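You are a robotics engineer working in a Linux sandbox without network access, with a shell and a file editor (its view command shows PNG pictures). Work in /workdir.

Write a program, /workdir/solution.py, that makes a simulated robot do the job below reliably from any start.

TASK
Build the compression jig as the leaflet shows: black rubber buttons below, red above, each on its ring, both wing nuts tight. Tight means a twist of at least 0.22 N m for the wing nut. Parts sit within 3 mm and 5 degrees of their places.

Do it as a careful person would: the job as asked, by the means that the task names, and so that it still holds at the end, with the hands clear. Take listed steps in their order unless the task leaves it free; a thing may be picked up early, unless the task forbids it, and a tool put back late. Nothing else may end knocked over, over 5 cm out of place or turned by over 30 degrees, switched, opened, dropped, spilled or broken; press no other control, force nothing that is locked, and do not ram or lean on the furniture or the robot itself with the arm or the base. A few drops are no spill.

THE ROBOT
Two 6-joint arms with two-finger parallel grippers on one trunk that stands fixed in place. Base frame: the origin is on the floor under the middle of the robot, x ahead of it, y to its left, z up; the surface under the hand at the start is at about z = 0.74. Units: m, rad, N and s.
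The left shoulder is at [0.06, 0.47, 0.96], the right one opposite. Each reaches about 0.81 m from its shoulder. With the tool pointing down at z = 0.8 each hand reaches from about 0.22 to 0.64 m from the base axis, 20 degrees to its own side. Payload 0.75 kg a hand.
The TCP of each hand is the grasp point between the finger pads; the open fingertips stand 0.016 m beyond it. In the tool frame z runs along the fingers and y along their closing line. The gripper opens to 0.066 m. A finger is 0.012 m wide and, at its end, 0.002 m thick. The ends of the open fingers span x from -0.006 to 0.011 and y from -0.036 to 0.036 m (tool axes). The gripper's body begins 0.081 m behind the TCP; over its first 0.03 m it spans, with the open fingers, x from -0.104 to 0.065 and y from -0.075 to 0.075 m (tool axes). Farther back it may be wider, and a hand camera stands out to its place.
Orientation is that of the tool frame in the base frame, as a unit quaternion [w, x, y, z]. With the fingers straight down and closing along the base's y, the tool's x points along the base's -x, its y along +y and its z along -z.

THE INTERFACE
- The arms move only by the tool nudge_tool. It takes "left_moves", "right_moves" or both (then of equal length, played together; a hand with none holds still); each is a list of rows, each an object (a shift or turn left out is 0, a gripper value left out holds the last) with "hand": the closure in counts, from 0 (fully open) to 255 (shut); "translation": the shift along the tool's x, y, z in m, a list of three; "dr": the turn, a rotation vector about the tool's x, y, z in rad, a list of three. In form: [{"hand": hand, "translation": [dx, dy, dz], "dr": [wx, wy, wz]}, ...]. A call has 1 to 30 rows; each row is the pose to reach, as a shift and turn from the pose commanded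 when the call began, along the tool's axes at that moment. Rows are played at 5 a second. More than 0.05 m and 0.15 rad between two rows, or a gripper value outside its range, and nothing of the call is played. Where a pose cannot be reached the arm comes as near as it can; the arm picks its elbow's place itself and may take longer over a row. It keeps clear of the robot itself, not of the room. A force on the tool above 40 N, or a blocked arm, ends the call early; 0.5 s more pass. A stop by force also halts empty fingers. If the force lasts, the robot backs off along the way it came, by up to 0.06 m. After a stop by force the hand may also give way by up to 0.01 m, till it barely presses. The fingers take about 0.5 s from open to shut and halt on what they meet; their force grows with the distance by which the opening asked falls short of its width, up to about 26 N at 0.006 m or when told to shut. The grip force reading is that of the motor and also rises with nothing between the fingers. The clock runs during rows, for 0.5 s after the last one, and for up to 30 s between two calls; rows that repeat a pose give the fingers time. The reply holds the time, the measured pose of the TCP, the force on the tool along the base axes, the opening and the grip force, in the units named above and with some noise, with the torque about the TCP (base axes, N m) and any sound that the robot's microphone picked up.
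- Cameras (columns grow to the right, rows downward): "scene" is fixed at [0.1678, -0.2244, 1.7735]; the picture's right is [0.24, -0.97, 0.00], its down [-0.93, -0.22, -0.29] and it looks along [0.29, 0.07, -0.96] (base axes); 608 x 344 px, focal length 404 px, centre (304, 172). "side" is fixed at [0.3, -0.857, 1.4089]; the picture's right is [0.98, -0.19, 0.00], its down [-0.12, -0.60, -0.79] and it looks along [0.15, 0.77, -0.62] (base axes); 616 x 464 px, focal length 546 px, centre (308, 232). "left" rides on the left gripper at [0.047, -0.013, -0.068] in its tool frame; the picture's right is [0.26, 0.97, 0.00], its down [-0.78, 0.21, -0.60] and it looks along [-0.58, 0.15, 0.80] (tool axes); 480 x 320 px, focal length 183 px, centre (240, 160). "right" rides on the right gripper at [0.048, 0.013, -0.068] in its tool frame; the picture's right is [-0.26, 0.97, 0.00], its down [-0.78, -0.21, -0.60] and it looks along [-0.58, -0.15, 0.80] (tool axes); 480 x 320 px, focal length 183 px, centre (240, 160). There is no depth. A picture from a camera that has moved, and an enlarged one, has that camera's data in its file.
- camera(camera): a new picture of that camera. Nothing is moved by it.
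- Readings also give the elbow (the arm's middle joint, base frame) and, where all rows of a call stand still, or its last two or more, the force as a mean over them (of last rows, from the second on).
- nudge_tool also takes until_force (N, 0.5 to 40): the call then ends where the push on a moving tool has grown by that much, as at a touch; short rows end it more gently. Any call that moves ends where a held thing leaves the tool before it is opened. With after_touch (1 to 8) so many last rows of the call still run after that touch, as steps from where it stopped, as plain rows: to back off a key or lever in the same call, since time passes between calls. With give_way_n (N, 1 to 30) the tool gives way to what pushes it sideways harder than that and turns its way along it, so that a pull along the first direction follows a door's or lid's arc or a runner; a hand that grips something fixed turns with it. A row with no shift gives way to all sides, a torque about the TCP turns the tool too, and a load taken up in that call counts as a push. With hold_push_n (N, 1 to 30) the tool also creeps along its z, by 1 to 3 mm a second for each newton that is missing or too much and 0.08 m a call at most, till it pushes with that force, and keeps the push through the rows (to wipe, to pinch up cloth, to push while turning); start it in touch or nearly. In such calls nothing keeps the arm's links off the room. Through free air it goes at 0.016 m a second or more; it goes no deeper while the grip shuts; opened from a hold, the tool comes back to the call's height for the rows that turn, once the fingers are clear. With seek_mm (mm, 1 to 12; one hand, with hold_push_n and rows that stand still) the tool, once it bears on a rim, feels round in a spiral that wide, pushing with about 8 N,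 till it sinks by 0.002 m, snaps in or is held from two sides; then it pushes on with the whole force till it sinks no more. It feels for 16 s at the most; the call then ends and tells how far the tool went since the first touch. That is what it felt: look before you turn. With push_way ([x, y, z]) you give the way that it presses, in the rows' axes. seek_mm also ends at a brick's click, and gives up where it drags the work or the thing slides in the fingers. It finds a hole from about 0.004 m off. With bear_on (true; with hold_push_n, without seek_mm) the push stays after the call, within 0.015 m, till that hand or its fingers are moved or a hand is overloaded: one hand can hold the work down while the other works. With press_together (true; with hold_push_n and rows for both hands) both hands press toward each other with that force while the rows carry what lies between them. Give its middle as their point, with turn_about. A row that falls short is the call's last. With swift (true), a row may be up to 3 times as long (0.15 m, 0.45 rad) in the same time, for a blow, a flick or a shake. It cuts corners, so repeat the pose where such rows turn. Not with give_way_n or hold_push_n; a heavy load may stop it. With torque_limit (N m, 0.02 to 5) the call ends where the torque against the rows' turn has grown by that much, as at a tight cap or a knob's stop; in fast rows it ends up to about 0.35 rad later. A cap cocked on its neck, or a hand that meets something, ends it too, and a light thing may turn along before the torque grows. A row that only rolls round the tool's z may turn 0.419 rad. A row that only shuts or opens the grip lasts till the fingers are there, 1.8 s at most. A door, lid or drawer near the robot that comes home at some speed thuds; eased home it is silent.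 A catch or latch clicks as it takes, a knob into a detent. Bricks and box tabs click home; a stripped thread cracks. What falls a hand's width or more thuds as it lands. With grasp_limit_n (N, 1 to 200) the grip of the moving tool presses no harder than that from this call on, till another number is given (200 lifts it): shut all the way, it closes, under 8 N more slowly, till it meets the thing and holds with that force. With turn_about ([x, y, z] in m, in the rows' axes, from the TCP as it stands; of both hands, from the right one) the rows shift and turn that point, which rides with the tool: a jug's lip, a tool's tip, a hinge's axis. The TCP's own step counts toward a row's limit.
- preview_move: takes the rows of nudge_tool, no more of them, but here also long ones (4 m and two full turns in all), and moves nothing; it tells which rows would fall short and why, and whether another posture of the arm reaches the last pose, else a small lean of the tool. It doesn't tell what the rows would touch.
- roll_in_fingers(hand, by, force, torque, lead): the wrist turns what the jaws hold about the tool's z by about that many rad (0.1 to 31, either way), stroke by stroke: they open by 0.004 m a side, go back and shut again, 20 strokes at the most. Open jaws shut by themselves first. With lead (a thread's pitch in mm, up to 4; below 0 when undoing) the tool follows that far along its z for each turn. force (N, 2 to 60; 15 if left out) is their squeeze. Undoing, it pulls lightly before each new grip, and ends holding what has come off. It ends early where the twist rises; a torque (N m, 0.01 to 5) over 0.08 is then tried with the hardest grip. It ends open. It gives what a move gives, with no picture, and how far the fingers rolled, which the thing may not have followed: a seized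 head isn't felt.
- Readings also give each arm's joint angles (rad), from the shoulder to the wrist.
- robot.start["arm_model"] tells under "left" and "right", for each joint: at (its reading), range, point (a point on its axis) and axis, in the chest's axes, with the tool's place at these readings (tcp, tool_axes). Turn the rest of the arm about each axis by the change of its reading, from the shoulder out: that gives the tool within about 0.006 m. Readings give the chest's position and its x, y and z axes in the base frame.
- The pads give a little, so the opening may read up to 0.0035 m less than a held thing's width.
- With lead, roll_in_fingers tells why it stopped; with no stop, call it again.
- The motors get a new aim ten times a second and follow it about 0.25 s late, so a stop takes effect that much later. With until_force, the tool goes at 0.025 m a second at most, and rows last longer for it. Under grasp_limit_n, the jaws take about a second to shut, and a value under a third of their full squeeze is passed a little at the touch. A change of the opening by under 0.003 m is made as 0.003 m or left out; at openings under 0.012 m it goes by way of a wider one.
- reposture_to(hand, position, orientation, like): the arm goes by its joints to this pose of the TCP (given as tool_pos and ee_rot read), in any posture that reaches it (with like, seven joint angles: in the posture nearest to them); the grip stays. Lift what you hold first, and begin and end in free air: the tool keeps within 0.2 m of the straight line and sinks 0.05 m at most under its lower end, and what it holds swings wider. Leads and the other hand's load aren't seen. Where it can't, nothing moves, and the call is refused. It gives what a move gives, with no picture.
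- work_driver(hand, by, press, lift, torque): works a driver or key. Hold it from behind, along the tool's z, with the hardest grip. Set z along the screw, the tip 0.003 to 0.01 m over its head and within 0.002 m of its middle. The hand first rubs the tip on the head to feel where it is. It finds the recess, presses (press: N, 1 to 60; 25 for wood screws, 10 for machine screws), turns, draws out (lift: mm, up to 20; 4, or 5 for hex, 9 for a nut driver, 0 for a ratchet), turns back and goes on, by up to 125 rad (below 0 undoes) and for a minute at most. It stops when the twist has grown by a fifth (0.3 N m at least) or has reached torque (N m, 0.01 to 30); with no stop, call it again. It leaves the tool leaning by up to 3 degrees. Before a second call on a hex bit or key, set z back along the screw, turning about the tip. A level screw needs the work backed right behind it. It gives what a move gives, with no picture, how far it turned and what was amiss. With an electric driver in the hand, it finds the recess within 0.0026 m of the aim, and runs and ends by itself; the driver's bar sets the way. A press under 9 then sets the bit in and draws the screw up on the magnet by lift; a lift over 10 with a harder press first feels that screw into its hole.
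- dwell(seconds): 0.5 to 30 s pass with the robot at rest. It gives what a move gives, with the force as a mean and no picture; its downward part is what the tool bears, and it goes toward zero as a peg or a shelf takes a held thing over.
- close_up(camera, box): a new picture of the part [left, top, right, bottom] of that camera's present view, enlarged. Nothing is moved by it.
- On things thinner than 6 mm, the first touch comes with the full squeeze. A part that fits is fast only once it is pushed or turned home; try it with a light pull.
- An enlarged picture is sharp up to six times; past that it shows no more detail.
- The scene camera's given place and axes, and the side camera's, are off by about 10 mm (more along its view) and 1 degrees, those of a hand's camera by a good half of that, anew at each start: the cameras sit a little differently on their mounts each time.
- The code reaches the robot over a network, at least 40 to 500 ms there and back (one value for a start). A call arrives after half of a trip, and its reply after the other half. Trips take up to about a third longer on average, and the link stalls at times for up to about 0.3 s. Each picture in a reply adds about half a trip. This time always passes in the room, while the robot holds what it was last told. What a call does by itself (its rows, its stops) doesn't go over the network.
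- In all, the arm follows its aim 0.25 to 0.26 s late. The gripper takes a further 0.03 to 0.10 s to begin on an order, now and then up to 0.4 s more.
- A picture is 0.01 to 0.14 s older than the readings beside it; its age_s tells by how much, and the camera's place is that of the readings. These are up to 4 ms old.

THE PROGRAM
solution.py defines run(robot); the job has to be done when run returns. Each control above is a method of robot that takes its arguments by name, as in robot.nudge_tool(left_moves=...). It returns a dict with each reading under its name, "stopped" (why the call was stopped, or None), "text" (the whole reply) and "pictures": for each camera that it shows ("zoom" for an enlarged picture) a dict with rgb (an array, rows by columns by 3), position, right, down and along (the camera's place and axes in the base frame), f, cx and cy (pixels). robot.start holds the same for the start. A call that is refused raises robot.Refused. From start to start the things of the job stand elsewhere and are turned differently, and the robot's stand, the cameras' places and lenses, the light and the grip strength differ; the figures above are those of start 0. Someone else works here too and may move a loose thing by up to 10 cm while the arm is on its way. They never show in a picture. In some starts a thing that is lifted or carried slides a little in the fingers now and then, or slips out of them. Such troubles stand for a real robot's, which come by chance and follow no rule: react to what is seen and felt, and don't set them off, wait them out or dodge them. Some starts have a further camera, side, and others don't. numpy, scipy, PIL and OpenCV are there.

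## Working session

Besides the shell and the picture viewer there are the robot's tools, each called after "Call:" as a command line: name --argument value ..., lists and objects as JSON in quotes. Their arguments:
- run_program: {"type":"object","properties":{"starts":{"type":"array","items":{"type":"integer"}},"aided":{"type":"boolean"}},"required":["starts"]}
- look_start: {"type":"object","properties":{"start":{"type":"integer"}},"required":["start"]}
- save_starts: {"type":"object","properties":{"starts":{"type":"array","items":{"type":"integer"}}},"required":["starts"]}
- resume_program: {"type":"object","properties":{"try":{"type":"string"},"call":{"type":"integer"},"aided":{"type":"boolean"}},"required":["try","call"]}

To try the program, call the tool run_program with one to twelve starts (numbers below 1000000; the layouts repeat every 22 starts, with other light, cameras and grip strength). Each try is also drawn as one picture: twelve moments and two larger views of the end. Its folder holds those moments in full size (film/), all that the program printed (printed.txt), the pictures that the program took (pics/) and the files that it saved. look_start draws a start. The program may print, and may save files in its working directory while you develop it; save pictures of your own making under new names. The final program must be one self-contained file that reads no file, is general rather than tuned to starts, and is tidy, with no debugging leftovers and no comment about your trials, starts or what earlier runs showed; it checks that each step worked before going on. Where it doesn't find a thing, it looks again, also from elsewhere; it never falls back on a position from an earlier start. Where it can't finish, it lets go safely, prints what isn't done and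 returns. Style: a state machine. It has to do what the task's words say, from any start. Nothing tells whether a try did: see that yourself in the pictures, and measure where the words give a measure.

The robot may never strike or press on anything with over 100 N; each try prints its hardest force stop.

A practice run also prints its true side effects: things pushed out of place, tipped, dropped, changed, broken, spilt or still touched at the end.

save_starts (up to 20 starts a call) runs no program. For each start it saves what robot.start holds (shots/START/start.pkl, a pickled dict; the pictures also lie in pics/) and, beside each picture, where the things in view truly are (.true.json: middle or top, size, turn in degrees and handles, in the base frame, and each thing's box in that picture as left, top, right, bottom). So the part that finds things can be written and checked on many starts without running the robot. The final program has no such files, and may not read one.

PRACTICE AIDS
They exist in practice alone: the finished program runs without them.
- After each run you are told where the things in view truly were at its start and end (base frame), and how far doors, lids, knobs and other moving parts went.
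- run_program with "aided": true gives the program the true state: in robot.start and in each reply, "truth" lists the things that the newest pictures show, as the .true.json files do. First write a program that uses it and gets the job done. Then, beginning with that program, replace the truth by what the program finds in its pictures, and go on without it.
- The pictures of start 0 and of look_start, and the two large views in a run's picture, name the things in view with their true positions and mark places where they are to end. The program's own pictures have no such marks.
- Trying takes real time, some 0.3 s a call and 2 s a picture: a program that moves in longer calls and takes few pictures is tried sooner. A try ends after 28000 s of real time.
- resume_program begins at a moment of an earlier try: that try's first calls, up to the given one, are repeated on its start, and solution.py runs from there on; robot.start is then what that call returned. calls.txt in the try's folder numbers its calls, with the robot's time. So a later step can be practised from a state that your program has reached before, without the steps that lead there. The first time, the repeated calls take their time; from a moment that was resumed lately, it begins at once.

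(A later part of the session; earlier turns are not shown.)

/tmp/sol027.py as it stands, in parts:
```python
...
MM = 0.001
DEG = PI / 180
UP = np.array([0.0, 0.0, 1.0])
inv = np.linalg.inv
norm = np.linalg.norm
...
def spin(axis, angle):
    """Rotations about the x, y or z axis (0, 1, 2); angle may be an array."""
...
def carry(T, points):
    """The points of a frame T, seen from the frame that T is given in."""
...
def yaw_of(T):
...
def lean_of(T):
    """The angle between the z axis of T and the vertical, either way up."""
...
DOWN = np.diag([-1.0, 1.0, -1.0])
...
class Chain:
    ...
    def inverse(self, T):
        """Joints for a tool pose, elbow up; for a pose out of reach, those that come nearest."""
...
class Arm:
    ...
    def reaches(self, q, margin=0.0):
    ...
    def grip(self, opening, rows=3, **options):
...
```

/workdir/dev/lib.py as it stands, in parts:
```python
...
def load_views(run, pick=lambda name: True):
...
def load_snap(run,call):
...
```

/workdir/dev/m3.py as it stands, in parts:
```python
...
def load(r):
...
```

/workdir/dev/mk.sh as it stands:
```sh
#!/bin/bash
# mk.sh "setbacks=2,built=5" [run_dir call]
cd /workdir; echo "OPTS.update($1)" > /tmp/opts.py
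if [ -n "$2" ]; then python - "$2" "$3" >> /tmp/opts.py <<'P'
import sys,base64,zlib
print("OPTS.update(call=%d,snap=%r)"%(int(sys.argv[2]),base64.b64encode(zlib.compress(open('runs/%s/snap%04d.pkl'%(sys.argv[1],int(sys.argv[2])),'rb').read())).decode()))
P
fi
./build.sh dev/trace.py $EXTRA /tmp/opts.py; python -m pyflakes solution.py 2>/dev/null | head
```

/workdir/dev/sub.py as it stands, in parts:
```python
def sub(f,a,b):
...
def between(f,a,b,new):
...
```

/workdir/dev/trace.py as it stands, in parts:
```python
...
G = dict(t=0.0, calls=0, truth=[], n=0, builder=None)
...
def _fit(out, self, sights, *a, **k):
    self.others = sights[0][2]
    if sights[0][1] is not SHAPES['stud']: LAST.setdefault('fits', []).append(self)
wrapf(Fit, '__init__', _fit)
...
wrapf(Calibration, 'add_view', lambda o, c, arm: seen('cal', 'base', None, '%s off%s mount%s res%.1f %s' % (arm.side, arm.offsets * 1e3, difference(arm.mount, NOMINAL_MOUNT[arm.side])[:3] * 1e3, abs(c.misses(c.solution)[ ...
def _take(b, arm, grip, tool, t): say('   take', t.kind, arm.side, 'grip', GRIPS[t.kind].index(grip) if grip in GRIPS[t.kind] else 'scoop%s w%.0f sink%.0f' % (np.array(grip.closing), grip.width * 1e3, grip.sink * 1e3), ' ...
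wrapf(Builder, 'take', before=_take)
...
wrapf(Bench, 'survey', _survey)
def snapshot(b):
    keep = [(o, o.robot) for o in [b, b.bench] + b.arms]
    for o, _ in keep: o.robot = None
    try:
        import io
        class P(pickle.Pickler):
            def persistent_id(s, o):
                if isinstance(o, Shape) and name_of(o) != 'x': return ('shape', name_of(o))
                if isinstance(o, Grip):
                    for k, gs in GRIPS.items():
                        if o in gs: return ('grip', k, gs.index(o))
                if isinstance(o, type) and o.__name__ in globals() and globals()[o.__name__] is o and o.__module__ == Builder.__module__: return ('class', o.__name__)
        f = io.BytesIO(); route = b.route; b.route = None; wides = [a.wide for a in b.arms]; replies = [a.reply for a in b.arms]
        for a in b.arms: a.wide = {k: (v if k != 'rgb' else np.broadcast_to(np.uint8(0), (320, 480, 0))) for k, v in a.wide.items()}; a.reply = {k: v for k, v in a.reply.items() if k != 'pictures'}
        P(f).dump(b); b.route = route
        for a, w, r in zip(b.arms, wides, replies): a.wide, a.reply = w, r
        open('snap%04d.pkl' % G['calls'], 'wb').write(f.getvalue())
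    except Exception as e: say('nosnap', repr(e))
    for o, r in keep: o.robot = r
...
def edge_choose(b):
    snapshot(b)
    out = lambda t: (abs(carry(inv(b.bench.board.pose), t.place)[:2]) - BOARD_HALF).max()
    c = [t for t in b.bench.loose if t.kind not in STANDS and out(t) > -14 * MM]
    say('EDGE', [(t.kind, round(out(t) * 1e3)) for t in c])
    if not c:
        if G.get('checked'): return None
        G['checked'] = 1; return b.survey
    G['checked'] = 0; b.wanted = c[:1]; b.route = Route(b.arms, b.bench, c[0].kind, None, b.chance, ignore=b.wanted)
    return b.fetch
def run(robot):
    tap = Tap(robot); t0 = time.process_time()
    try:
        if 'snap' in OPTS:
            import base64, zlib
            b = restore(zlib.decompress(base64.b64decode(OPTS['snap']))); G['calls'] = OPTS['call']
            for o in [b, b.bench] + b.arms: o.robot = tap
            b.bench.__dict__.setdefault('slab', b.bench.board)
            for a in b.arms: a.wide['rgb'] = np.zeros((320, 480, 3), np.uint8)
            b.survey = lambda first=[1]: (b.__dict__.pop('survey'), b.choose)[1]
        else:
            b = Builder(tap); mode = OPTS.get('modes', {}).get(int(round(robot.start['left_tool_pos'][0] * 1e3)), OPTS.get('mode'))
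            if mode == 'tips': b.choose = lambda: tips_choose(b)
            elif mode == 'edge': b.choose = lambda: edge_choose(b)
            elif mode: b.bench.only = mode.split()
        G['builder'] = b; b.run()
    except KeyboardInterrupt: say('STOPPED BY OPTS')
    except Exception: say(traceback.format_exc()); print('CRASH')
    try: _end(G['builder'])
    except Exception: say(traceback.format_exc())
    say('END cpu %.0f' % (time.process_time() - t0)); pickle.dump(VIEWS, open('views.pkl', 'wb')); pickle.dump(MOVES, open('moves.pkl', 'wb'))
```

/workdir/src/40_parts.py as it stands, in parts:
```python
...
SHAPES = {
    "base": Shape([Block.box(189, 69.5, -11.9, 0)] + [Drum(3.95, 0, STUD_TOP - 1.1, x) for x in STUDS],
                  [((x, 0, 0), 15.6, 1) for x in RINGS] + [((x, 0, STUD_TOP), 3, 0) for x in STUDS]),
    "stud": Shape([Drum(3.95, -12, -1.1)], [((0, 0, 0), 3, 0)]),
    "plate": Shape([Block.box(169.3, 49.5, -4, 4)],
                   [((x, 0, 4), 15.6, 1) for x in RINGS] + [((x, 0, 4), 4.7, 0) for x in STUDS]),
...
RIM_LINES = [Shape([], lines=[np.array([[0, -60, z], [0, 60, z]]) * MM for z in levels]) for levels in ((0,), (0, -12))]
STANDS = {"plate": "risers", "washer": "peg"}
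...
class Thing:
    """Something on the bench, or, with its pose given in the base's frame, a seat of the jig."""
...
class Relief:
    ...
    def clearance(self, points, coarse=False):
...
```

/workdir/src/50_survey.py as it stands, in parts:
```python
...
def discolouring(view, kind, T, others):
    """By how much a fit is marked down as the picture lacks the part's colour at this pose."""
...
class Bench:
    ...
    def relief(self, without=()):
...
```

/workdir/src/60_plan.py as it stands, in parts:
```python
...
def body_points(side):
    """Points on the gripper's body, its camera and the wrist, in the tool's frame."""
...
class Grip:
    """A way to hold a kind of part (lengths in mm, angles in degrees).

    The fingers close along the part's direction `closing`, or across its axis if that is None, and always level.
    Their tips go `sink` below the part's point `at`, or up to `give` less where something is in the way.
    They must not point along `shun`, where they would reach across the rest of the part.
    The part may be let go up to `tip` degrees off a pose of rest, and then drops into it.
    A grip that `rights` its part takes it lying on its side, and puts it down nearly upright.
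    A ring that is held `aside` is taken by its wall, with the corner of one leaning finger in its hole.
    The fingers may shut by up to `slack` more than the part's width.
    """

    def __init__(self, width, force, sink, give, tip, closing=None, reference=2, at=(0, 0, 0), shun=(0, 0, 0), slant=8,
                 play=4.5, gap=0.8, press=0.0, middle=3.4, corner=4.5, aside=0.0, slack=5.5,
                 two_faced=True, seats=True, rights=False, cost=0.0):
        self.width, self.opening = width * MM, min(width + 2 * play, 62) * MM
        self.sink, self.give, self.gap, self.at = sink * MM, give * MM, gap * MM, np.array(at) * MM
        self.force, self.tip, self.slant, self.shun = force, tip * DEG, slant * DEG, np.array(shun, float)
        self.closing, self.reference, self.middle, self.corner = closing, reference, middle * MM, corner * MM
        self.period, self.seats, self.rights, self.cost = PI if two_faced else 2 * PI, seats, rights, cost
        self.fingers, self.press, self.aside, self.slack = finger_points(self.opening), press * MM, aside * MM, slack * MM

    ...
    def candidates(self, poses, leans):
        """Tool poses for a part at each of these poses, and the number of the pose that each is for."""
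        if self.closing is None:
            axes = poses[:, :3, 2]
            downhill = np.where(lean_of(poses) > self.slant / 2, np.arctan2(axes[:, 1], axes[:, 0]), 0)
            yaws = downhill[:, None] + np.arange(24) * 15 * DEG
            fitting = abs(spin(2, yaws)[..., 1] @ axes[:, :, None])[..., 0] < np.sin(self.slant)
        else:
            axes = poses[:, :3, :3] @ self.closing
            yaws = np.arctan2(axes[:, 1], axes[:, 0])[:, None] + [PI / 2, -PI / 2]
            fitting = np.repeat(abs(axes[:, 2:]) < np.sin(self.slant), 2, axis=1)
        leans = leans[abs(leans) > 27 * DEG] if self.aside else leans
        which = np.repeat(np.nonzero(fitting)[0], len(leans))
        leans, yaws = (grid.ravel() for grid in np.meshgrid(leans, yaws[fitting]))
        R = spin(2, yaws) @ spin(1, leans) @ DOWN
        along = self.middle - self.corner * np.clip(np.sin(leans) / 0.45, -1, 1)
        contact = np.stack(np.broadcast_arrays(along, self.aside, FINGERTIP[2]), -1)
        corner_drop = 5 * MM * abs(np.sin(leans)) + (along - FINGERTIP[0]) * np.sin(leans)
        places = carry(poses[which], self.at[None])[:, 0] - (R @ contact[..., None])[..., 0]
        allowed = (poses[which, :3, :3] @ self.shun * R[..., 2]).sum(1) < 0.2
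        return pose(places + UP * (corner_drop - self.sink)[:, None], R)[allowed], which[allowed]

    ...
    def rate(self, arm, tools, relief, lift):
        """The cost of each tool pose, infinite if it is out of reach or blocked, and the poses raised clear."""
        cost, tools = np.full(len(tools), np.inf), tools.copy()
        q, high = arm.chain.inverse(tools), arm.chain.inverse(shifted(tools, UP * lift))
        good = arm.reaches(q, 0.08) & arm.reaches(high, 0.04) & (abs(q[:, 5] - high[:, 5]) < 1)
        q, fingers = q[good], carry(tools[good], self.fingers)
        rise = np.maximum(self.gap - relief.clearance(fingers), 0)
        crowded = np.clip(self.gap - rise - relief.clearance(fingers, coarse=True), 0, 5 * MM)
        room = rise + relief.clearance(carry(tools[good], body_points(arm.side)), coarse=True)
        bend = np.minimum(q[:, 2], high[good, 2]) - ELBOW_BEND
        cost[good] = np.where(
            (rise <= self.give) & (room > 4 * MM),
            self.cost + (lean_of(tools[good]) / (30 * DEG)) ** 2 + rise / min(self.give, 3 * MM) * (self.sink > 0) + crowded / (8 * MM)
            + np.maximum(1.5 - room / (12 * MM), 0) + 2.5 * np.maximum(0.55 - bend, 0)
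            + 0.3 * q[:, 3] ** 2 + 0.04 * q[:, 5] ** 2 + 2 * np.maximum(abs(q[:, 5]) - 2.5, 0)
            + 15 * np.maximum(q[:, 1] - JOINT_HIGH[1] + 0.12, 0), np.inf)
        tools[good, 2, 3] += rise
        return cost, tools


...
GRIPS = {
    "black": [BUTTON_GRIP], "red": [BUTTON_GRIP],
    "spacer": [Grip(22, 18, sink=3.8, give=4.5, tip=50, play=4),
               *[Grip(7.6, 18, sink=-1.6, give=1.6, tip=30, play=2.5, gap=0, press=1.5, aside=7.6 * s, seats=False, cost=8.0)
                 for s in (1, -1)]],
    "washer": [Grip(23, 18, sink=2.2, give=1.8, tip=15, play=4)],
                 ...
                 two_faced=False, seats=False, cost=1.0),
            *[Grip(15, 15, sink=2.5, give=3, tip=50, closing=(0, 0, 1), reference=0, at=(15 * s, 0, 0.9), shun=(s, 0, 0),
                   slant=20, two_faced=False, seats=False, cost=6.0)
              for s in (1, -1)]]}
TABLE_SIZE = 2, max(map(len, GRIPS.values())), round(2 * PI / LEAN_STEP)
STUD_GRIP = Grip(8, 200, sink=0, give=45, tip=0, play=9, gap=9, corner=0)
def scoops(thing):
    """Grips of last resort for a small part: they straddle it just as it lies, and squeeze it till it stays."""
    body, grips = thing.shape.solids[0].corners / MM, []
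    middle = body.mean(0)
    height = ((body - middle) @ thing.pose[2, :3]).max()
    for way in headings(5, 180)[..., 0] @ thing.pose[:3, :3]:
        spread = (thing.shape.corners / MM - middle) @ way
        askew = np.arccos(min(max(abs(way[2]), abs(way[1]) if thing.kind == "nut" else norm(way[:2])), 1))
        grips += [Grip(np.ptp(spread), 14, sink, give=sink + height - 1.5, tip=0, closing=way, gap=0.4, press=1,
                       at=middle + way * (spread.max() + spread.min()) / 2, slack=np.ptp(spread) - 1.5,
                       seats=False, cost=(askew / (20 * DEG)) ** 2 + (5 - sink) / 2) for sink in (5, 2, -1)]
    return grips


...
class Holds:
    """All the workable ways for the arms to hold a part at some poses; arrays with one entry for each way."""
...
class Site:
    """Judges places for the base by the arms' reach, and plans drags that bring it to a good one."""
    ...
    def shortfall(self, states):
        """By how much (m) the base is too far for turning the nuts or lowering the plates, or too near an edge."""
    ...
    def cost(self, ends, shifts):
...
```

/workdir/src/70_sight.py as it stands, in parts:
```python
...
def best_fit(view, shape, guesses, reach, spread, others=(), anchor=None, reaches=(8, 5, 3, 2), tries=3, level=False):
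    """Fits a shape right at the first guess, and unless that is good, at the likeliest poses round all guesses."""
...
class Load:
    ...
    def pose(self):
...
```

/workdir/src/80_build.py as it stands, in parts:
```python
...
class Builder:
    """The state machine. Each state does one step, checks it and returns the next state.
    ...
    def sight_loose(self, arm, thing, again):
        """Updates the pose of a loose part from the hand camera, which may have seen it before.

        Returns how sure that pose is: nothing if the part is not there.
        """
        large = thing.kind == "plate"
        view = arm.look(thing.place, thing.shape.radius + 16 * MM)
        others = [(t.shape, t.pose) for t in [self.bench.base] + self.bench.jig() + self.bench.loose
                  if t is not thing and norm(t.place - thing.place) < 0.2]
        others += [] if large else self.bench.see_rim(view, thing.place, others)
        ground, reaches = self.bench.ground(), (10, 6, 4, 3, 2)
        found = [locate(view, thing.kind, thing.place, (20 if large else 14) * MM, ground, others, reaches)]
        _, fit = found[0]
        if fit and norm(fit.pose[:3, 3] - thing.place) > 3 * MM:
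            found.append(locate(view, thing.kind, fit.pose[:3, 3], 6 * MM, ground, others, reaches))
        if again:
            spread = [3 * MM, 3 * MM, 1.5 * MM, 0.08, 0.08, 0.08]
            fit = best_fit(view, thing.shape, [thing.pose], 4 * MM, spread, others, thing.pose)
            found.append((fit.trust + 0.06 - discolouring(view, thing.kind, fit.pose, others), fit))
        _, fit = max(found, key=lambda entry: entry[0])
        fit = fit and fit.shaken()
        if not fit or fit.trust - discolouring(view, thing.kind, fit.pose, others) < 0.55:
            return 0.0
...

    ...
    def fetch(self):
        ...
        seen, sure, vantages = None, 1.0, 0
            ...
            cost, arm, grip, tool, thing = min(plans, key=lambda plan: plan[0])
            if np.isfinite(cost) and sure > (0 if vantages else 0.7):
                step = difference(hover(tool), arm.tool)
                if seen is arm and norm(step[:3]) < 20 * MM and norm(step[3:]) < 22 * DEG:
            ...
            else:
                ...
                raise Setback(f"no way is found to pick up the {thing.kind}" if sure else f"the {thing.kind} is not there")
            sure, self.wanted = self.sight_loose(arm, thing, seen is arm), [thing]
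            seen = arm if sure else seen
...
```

View /workdir/pics/m.png

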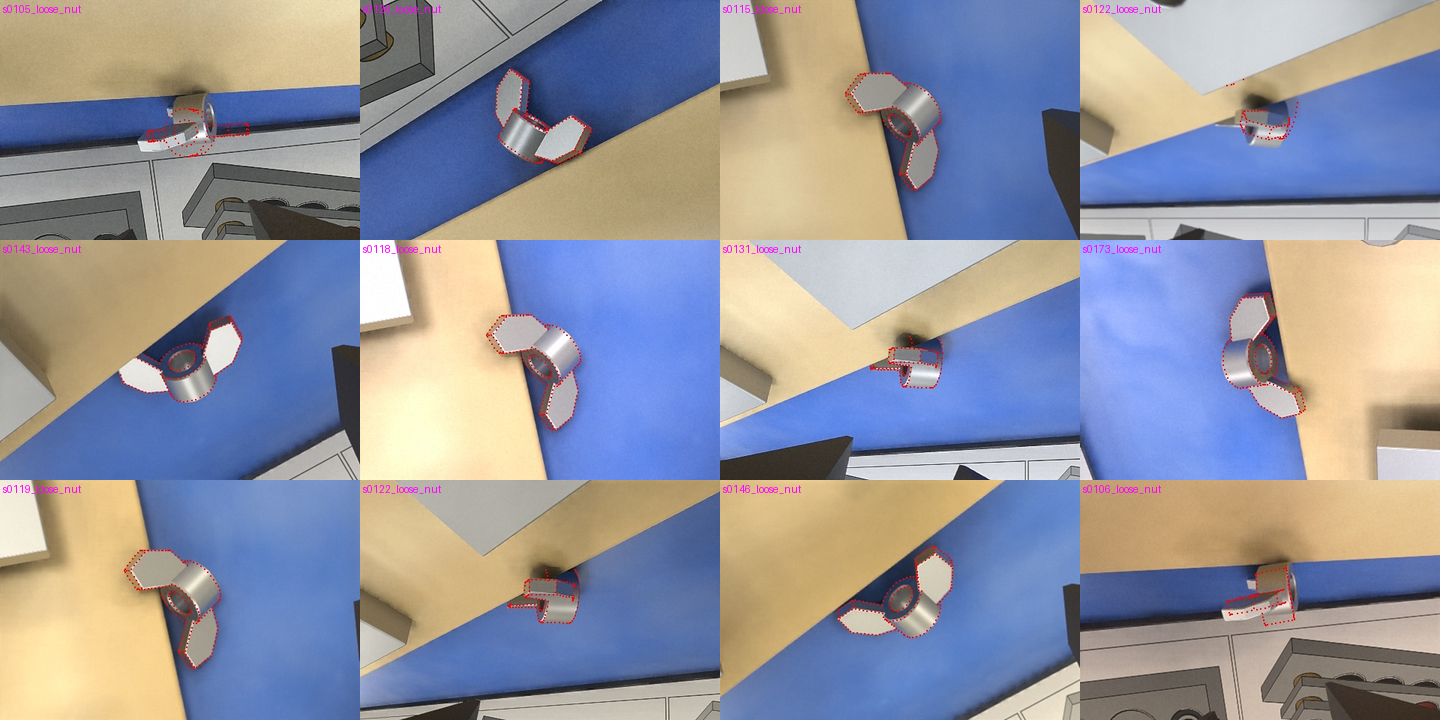

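```bash
cd /workdir && cat > /tmp/t.py <<'E'
exec(open('/workdir/dev/lib.py').read())
class A:
    def look(s,*a): return s.v
def setup(run,call,p):
    r=[r for r in load_views(run,lambda n:n.startswith('loose')) if r.call==call][0]; p=np.array(p)
    b=load_snap(run,call); a=A(); a.v=r.view; th=Thing(r.kind,pose(p)); b.bench.loose=[t for t in b.bench.loose if norm(t.place-p)>.025 and t.kind!='plate']+[th]
    b.sight_loose(a,th,False); return b,th
for run,call,p in [('030_start63',119,[.612,-.014,.752]),('030_start19',115,[.612,-.014,.752]),('030_start63',146,[.62,-.018,.748]),('030_start59',126,[.674,-.065,.748])]:
    b,th=setup(run,call,p); relief=b.bench.relief(without=[th]); hub=carry(th.pose,-UP*.005)
    print(run,call,'hub',hub*1e3,'axis',th.pose[:3,2],'x',th.pose[:3,0],'beyond edge',(carry(inv(b.bench.slab.pose),hub)[0]-.16)*1e3,'edge yaw',yaw_of(b.bench.slab.pose)/DEG, 'offs',[a.offsets[1] for a in b.arms])
    S=scoops(th); h=Holds(b.arms,'nut',th.pose[None],relief,more_grips=S); G=GRIPS['nut']+S
    for k in h.cost.argsort()[:5]:
        g=G[h.grip[k]]; T=h.tools[k]; print('   %.1f'%h.cost[k],b.arms[h.arm[k]].side,h.grip[k] if h.grip[k]<7 else (np.array(g.closing),g.sink),'az %.0f lean %.0f'%(np.arctan2(T[1,2],T[0,2])/DEG,np.arcsin(T[2,0])/DEG),'tipz %.1f'%(carry(T,g.fingers)[:,2].min()*1e3))
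    # reach map: lowest tip z at the hub for lean direction az
    for arm in b.arms:
        row=[]
        for az in (np.arange(-5,66,10) if arm.side=='right' else -np.arange(-5,66,10)):
            best=None
            for lean in (40,45,50,55):
                R=spin(2,az*DEG)@spin(1,-lean*DEG)@DOWN
                zs=np.arange(.741,.77,.001); T=pose(np.c_[np.tile(hub[:2],(len(zs),1)),zs]-R@np.array([.0084,0,.01505]),np.tile(R,(len(zs),1,1)))
                ok=arm.reaches(arm.chain.inverse(T),.08); body=relief.clearance(carry(T,body_points(arm.side)),coarse=True)>.004
                row.append('%d/%d:%s'%(az,lean,'%d'%(zs[ok.argmax()]*1e3-700) if ok.any() else '-')+('' if not ok.any() else 'b%d'%(zs[body.argmax()]*1e3-700) if body.argmax()>ok.argmax() else ''))
        print('  ',arm.side,' '.join(x for x in row if ':-' not in x))
E
python /tmp/t.py; python - <<'E'
import pickle
s=pickle.load(open(sorted(__import__('glob').glob('/workdir/shots/*/start.pkl'))[0],'rb')); print([(j['range']) for j in s['arm_model']['right']['joints']] if 'joints' in s['arm_model']['right'] else s['arm_model']['right'])
E
python -c "
from PIL import Image
import glob
im=Image.open('/workdir/runs/030_start63/film.png'); print(im.size, sorted(glob.glob('/workdir/runs/030_start63/film/*')))"
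```

```text
{'at': [0.76498, 0.35901, 0.0, 1.40272, 0.00192, 1.40237, 0.75835], 'range': [[-3.05433, 3.05433], [-1.81514, 1.22173], [0.0, 0.0], [0.03491, 3.10669], [-3.05433, 3.05433], [-1.8326, 2.19911], [-3.05433, 3.05433]], 'point': [[0.06, -0.47, -0.0481], [0.06, -0.47, 0.0], [0.06, -0.47, 0.0], [0.1763, -0.3584, 0.2599], [0.3179, -0.2224, 0.222], [0.3888, -0.1544, 0.203], [0.3869, -0.1559, 0.0982]], 'axis': [[0.0, 0.0, 1.0], [-0.6925, 0.7215, 0.0], [0.0, 0.0, 0.0], [-0.6925, 0.7215, 0.0], [0.7083, 0.6799, -0.1899], [-0.6922, 0.7217, 0.0019], [-0.0177, -0.0143, -0.9997]], 'slides': [False, False, False, False, False, False, False], 'tcp': [0.3853, -0.1573, 0.0033], 'tool_axes': [[-0.9998, -0.0054, 0.017], [-0.0056, 0.9999, -0.0142], [-0.017, -0.0143, -0.9998]]}
(1280, 1000) ['/workdir/runs/030_start63/film/00_0s.png', '/workdir/runs/030_start63/film/01_34s.png', '/workdir/runs/030_start63/film/02_57s.png', '/workdir/runs/030_start63/film/03_101s.png', '/workdir/runs/030_start63/film/04_131s.png', '/workdir/runs/030_start63/film/05_167s.png', '/workdir/runs/030_start63/film/06_216s.png', '/workdir/runs/030_start63/film/07_276s.png', '/workdir/runs/030_start63/film/08_320s.png', '/workdir/runs/030_start63/film/09_454s.png', '/workdir/runs/030_start63/film/10_543s.png', '/workdir/runs/030_start63/film/11_601s.png']Traceback (most recent call last):
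  File "/tmp/t.py", line 9, in <module>
    b,th=setup(run,call,p); relief=b.bench.relief(without=[th]); hub=carry(th.pose,-UP*.005)
         ~~~~~^^^^^^^^^^^^
  File "/tmp/t.py", line 6, in setup
    b=load_snap(run,call); a=A(); a.v=r.view; th=Thing(r.kind,pose(p)); b.bench.loose=[t for t in b.bench.loose if norm(t.place-p)>.025 and t.kind!='plate']+[th]
  File "<string>", line 35, in load_snap
IndexError: list index out of range
```

```bash
cd /workdir && grep -m1 nosnap runs/030_start63/trace.txt | cut -c1-200; sed -i "s/for run,call,p in .*/for run,call,p in [('028_start41',559,[.614,-.012,.75]),('028_start37',677,[.676,-.069,.748])]:/; s/b=load_snap(run,call); a=A()/b=load_snap(run,call); b.bench.slab=b.bench.board; a=A()/" /tmp/t.py; python /tmp/t.py
```

```text
 106 #52 nosnap AttributeError("Can't get local object 'run.<locals>.<lambda>'")
028_start41 559 hub [617.18 -11.21 749.05] axis [-0.82 -0.54  0.19] x [ 0.42 -0.8  -0.44] beyond edge 10.538102061908667 edge yaw 0.26476524006226904 offs [np.float64(0.0015790308862492545), np.float64(0.003310618188068949)]
   10.4 left 6 az -57 lean -45 tipz 754.2
   11.2 left 6 az -57 lean -50 tipz 754.2
   16.2 right (array([-0.83, -0.48,  0.29]), 0.005) az 50 lean -45 tipz 752.4
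   16.2 right (array([-0.83, -0.48,  0.29]), -0.001) az 50 lean -45 tipz 752.4
   16.4 right (array([-0.8 , -0.48,  0.37]), -0.001) az 55 lean -45 tipz 752.4
   left -25/50:66 -25/55:53 -35/50:49b54 -35/55:56b63 -45/50:48b54 -55/50:62 -55/55:49b63
   right 15/50:54 15/55:46b58 25/45:43 25/50:41 25/55:41 35/40:58 35/45:41b60 35/50:41 45/40:59 45/45:41b60 45/50:41 55/45:46 55/50:41b45 55/55:41b53 65/50:58 65/55:49b53
028_start37 677 hub [676.11 -64.47 748.41] axis [-0.07 -1.    0.01] x [ 0.95 -0.07 -0.32] beyond edge 19.979848943087102 edge yaw -0.26727454333168577 offs [np.float64(0.006951163374907856), np.float64(0.009354489932598568)]
   10.4 right (array([-0.53, -0.17, -0.83]), 0.002) az 30 lean -50 tipz 746.4
   10.6 right (array([-0.46, -0.14, -0.87]), -0.001) az 25 lean -50 tipz 749.4
   11.2 right (array([-0.53, -0.17, -0.83]), -0.001) az 30 lean -50 tipz 749.4
   11.6 right (array([-0.6 , -0.19, -0.78]), 0.002) az 35 lean -50 tipz 746.4
   12.3 right (array([-0.6 , -0.19, -0.78]), -0.001) az 35 lean -50 tipz 749.4
   left 
   right 15/55:59 25/50:52 25/55:41b53 35/50:47 45/50:57 45/55:45b53 55/55:70
```

View /workdir/runs/030_start63/film/07_276s.png

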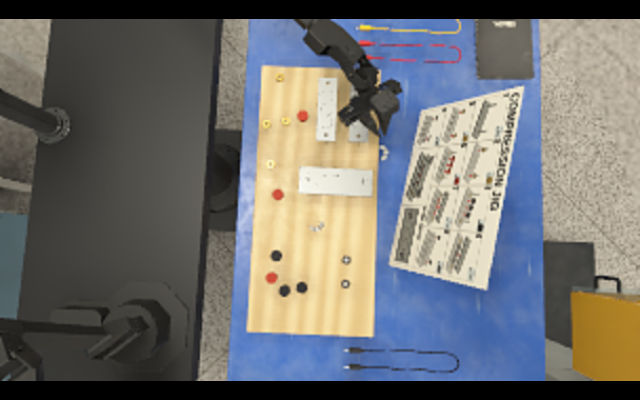

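```bash
cd /workdir && cat > /tmp/e.py <<'E'
exec(open('/workdir/dev/sub.py').read())
P,S,B,L='src/60_plan.py','src/50_survey.py','src/80_build.py','src/70_sight.py'
between(P,''',
            *[Grip(15, 15, sink=2.5''','TABLE_SIZE',']}\n')
sub(P,"aside=0.0, slack=5.5,\n","aside=0.0, slack=5.5, bank=0,\n")
sub(P,"        self.closing, self.reference, self.middle, self.corner = closing, reference, middle * MM, corner * MM\n",
"        self.closing, self.reference, self.middle, self.corner = closing, reference, middle * MM, corner * MM\n        self.bank = spin(0, bank * DEG)\n")
sub(P,"R = spin(2, yaws) @ spin(1, leans) @ DOWN","R = spin(2, yaws) @ self.bank @ spin(1, leans) @ DOWN")
sub(P,"or across its axis if that is None, and always level.","or across its axis if that is None, level but for `bank`.")
between(P,"        grips += [Grip(np.ptp","    return grips",'''        grips += [Grip(np.ptp(spread), 14, sink, give=sink + height - 1.5, tip=0, closing=way, gap=0.4, press=1, bank=bank,
                       at=middle + way * (spread.max() + spread.min()) / 2, slack=np.ptp(spread) - 1.5,
                       seats=False, cost=(askew / (25 * DEG)) ** 2 + (5 - sink) / 2 + abs(bank) / 20)
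                  for sink, bank in ((5, 0), (2, 0), (-1, 0), (3, -13), (3, 13))]
''')
sub(P,"rise / min(self.give, 3 * MM) * (self.sink > 0)","rise / min(self.give, 3 * MM) * (self.gap > 0 or self.sink > 0)")
sub(B,'''            if np.isfinite(cost) and sure > (0 if vantages else 0.7):
''','''            if np.isfinite(cost) and sure and (vantages or sure > 0.7 and lean_of(tool) < 37 * DEG):
''')
sub(B,"self.sight_loose(arm, thing, seen is arm)","self.sight_loose(arm, thing, seen is not None)")
sub(B,'''            spread = [3 * MM, 3 * MM, 1.5 * MM, 0.08, 0.08, 0.08]
            fit = best_fit(view, thing.shape, [thing.pose], 4 * MM, spread, others, thing.pose)
            found.append((fit.trust + 0.06 - discolouring(view, thing.kind, fit.pose, others), fit))
''','''            spread = [2 * MM, 2 * MM, MM, 0.06, 0.06, 0.06]
            fit = best_fit(view, thing.shape, [thing.pose], 6 * MM, spread, others, thing.pose, tries=2, level=True)
            found.append((fit.trust + 0.12 - discolouring(view, thing.kind, fit.pose, others), fit))
''')
sub('dev/trace.py',"b.choose = lambda: edge_choose(b)","G['choose'] = Builder.choose; Builder.choose = edge_choose")
sub('dev/trace.py',"    snapshot(b)\n    out =","    site = Site(b.arms, b.bench)\n    if site.shortfall(site.start) > 0 and b.drags < 4: return G['choose'](b)\n    snapshot(b)\n    out =")
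sub('dev/trace.py',"if t.kind not in STANDS and out(t)","if t.kind == 'nut' and out(t)")
sub('dev/trace.py',"if sights[0][1] is not SHAPES['stud']:","if sights[0][1] is not SHAPES['stud'] and sights[0][1] not in RIM_LINES:")
sub('dev/trace.py',"'scoop%s w%.0f sink%.0f' % (np.array(grip.closing), grip.width * 1e3, grip.sink * 1e3)","'scoop%s w%.0f sink%.0f bank%.0f tipz%.1f' % (np.array(grip.closing), grip.width * 1e3, grip.sink * 1e3, grip.bank[2, 1] / DEG, carry(tool, grip.fingers)[:, 2].min() * 1e3)")
E
python /tmp/e.py; grep -n "sink > 0" src/60_plan.py; sed -n '/^GRIPS/,/^TABLE_SIZE/p' src/60_plan.py | tail -6; sed -n 20,40p dev/mock.py | cut -c1-200; python dev/t_edge.py
```

```text
119:            self.cost + (lean_of(tools[good]) / (30 * DEG)) ** 2 + rise / min(self.give, 3 * MM) * (self.gap > 0 or self.sink > 0) + crowded / (8 * MM)
                   shun=(0.57 * s, 0, 0.82), slant=23, play=3.5, press=1.7, corner=2.5,
                   two_faced=False, seats=False, rights=True)
              for s in (1, -1)],
            Grip(11, 15, sink=1.5, give=2, tip=20, closing=(0, 0, 1), reference=0, at=(0, 0, -5), slant=15, play=4,
                 two_faced=False, seats=False, cost=1.0)]}
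TABLE_SIZE = 2, max(map(len, GRIPS.values())), round(2 * PI / LEAN_STEP)
        if hasattr(s,'seat') and w<.001 and abs(rot_log(S[:3,:3])[2])>.01:
            s.seat.pose[2,3]-=abs(rot_log(S[:3,:3])[2])*.0002; s.tz=.15+.6*(s.seat.corners[:,2].min()<.0452)
        return s.reply()
    def reposture_to(s,hand,position,orientation,like):
        w,x,y,z=orientation; s.cmd[hand]=pose(position,Rotation.from_quat([x,y,z,w]).as_matrix()); s.q[hand]=Chain(hand).inverse(s.cmd[hand]); return s.reply()
    def close_up(s,camera,box): return dict(pictures=dict(zoom=PIC))
    def camera(s,camera): return dict(pictures={camera:PIC})
    def dwell(s,seconds): return s.reply()
PIC=dict(rgb=np.zeros((320,480,3),np.uint8),f=183.,cx=240,cy=160)
def _fit(s,sights,start,*a,**k): s.pose,s.support,s.count,s.information=start,1.,99,np.eye(6)*1e7
Fit.__init__=_fit; View.search=lambda *a,**k:[]; Slack.learn=lambda *a:None; Slack.lag=lambda *a:np.zeros(6)
Builder.sight_loose=lambda *a:None; Bench.survey=lambda *a:None
log=[]
def hook(name,f):
    g=getattr(Builder,name)
    def h(b,*a,**k): f(b,*a,**k); return g(b,*a,**k)
    h.__name__=name; setattr(Builder,name,h)
hook('take',lambda b,arm,grip,tool,t,*a:(setattr(b.robot,'width',grip.width-.001),log.append('%s:%s%d%+d'%(t.kind[:2],arm.side[0].upper(),GRIPS[t.kind].index(grip),round(np.arcsin(tool[2,0])/DEG)))))
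hook('drag',lambda b:(setattr(b.robot,'width',.008),log.append('DRAG')))
hook('screw',lambda b:(setattr(b.robot,'width',.0152),setattr(b.robot,'seat',b.slack_nuts()[0]),log.append('SCREW')))
hook('set_down',lambda b:log.append('~'+('%.0f(%.0f)'%(lean_of(b.planned@b.load.held)/DEG,lean_of(b.planned)/DEG) if b.load.kind=='nut' else '')))
sure 0.81 24 452 slab [-3.56 -0.33 -0.  ] at [ 672.56 -102.69  743.02] tilt1 err [ 6.56 12.31 -1.98] cost18.4 t0.2
      right scoop [-0.21  0.98 -0.01] w22 lean-45 q [ 0.61  1.17  0.81 -0.56  0.47  0.76] tip z745.5
sure 0.79 24 536 slab [-3.63 -0.49 -0.  ] at [ 671.88 -102.74  743.68] tilt1 err [ 5.88 12.26 -1.32] cost18.2 t0.2
      right scoop [-0.08  1.   -0.02] w22 lean-39 q [ 0.54  1.16  0.8  -0.02  0.45  0.38] tip z740.4
sure 0.81 37 626 slab [-3.55 -0.46 -0.  ] at [663.47 -63.33 757.13] tilt81 err  cost15.2 t0.2
      right scoop [ 0.02 -0.2  -0.98] w21 lean-45 q [ 0.61  1.2   0.73 -0.15  0.44  0.2 ] tip z752.9
sure 0.85 37 645 slab [-3.66 -0.46 -0.  ] at [668.04 -72.69 750.8 ] tilt88 err  cost17.3 t0.2
      right scoop [-0.28 -0.15 -0.95] w26 lean-45 q [ 0.61  1.21  0.71 -0.29  0.46  0.38] tip z748.4
sure 0.83 37 677 slab [-3.74 -0.47 -0.  ] at [675.77 -69.46 748.48] tilt89 err  cost20.4 t0.2
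      right scoop [-0.53 -0.17 -0.83] w31 lean-50 q [ 0.59  1.22  0.76 -0.17  0.3   0.2 ] tip z746.4
sure 0.80 40 288 slab [ 0.53 -2.22 -0.  ] at [542.75 326.33 750.04] tilt45 err [-2.25  8.33  0.04] cost2.1 t0.3
      left 0 lean15 q [0.18 0.76 1.46 0.33 0.9  1.56] tip z746.2
sure 0.82 41 527 slab [-0.38  0.1   0.  ] at [ 601.79 -193.28  762.23] tilt88 err [ 1.79 -0.28  3.23] cost11.2 t0.2
      right scoop [ 0.03 -0.04  1.  ] w20 lean-10 q [ 0.5   1.07  0.77 -0.11  1.15  0.62] tip z757.1
sure 0.56 41 547 slab [-0.16  0.13  0.  ] at [ 612.11 -188.72  747.4 ] tilt2 err [10.11 -0.72 -8.6 ] cost24.0 t0.2
      right scoop [ 0.97 -0.25 -0.01] w40 lean-15 q [ 0.51  1.07  0.83 -0.15  1.02  0.57] tip z746.0
sure 0.87 41 559 slab [-0.17 -0.52  0.  ] at [613.06 -13.88 749.99] tilt79 err  cost23.9 t0.2
      right scoop [-0.9  -0.44 -0.05] w38 lean-39 q [0.66 1.21 0.69 0.17 0.52 0.11] tip z741.4
sure 0.56 41 572 slab [-1.13  0.74 -0.  ] at [613.51 -12.4  750.55] tilt90 err  cost20.0 t0.2
      right scoop [-0.65 -0.72 -0.25] w30 lean-39 q [0.68 1.21 0.69 0.02 0.51 0.31] tip z742.7
```

```bash
cd /workdir && sed -i 's/ \* (self.gap > 0 or self.sink > 0) + crowded \/ (8 \* MM)/ * (self.sink != 0)\n            + crowded \/ (8 * MM)/' src/60_plan.py && sed -n 117,124p src/60_plan.py; sed -i 's/Builder.sight_loose=lambda \*a:None; Bench.survey=lambda \*a:None/Builder.sight_loose=lambda *a:1.0; Bench.survey=lambda *a:None; Bench.slab=property(lambda s:s.board,lambda s,v:None)/; s/GRIPS\[t.kind\].index(grip)/GRIPS[t.kind].index(grip) if grip in GRIPS[t.kind] else 9/' dev/mock.py; timeout 500 python dev/mock.py 19 2>&1 | tail -4 | cut -c1-600; dev/mk.sh "setbacks=5,watch=0,mode='edge'"
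```

```text
        cost[good] = np.where(
            (rise <= self.give) & (room > 4 * MM),
            self.cost + (lean_of(tools[good]) / (30 * DEG)) ** 2 + rise / min(self.give, 3 * MM) * (self.sink != 0)
            + crowded / (8 * MM)
            + np.maximum(1.5 - room / (12 * MM), 0) + 2.5 * np.maximum(0.55 - bend, 0)
            + 0.3 * q[:, 3] ** 2 + 0.04 * q[:, 5] ** 2 + 2 * np.maximum(abs(q[:, 5]) - 2.5, 0)
            + 15 * np.maximum(q[:, 1] - JOINT_HIGH[1] + 0.12, 0), np.inf)
        tools[good, 2, 3] += rise
    b=Builder.__new__(Builder); old=load_snap(runs('*')[-1],9999); b.__dict__.update(old.__dict__); b.bench=pickle.load(open(f'/workdir/dev/bench{spec}.pkl','rb')); b.bench.seats=leaflet_seats(); b.load=None; b.parked=set()
                                    ~~~~~~~~~^^^^^^^^^^^^^^^^^^^^
  File "<string>", line 35, in load_snap
IndexError: list index out of range
2542 solution.py
```

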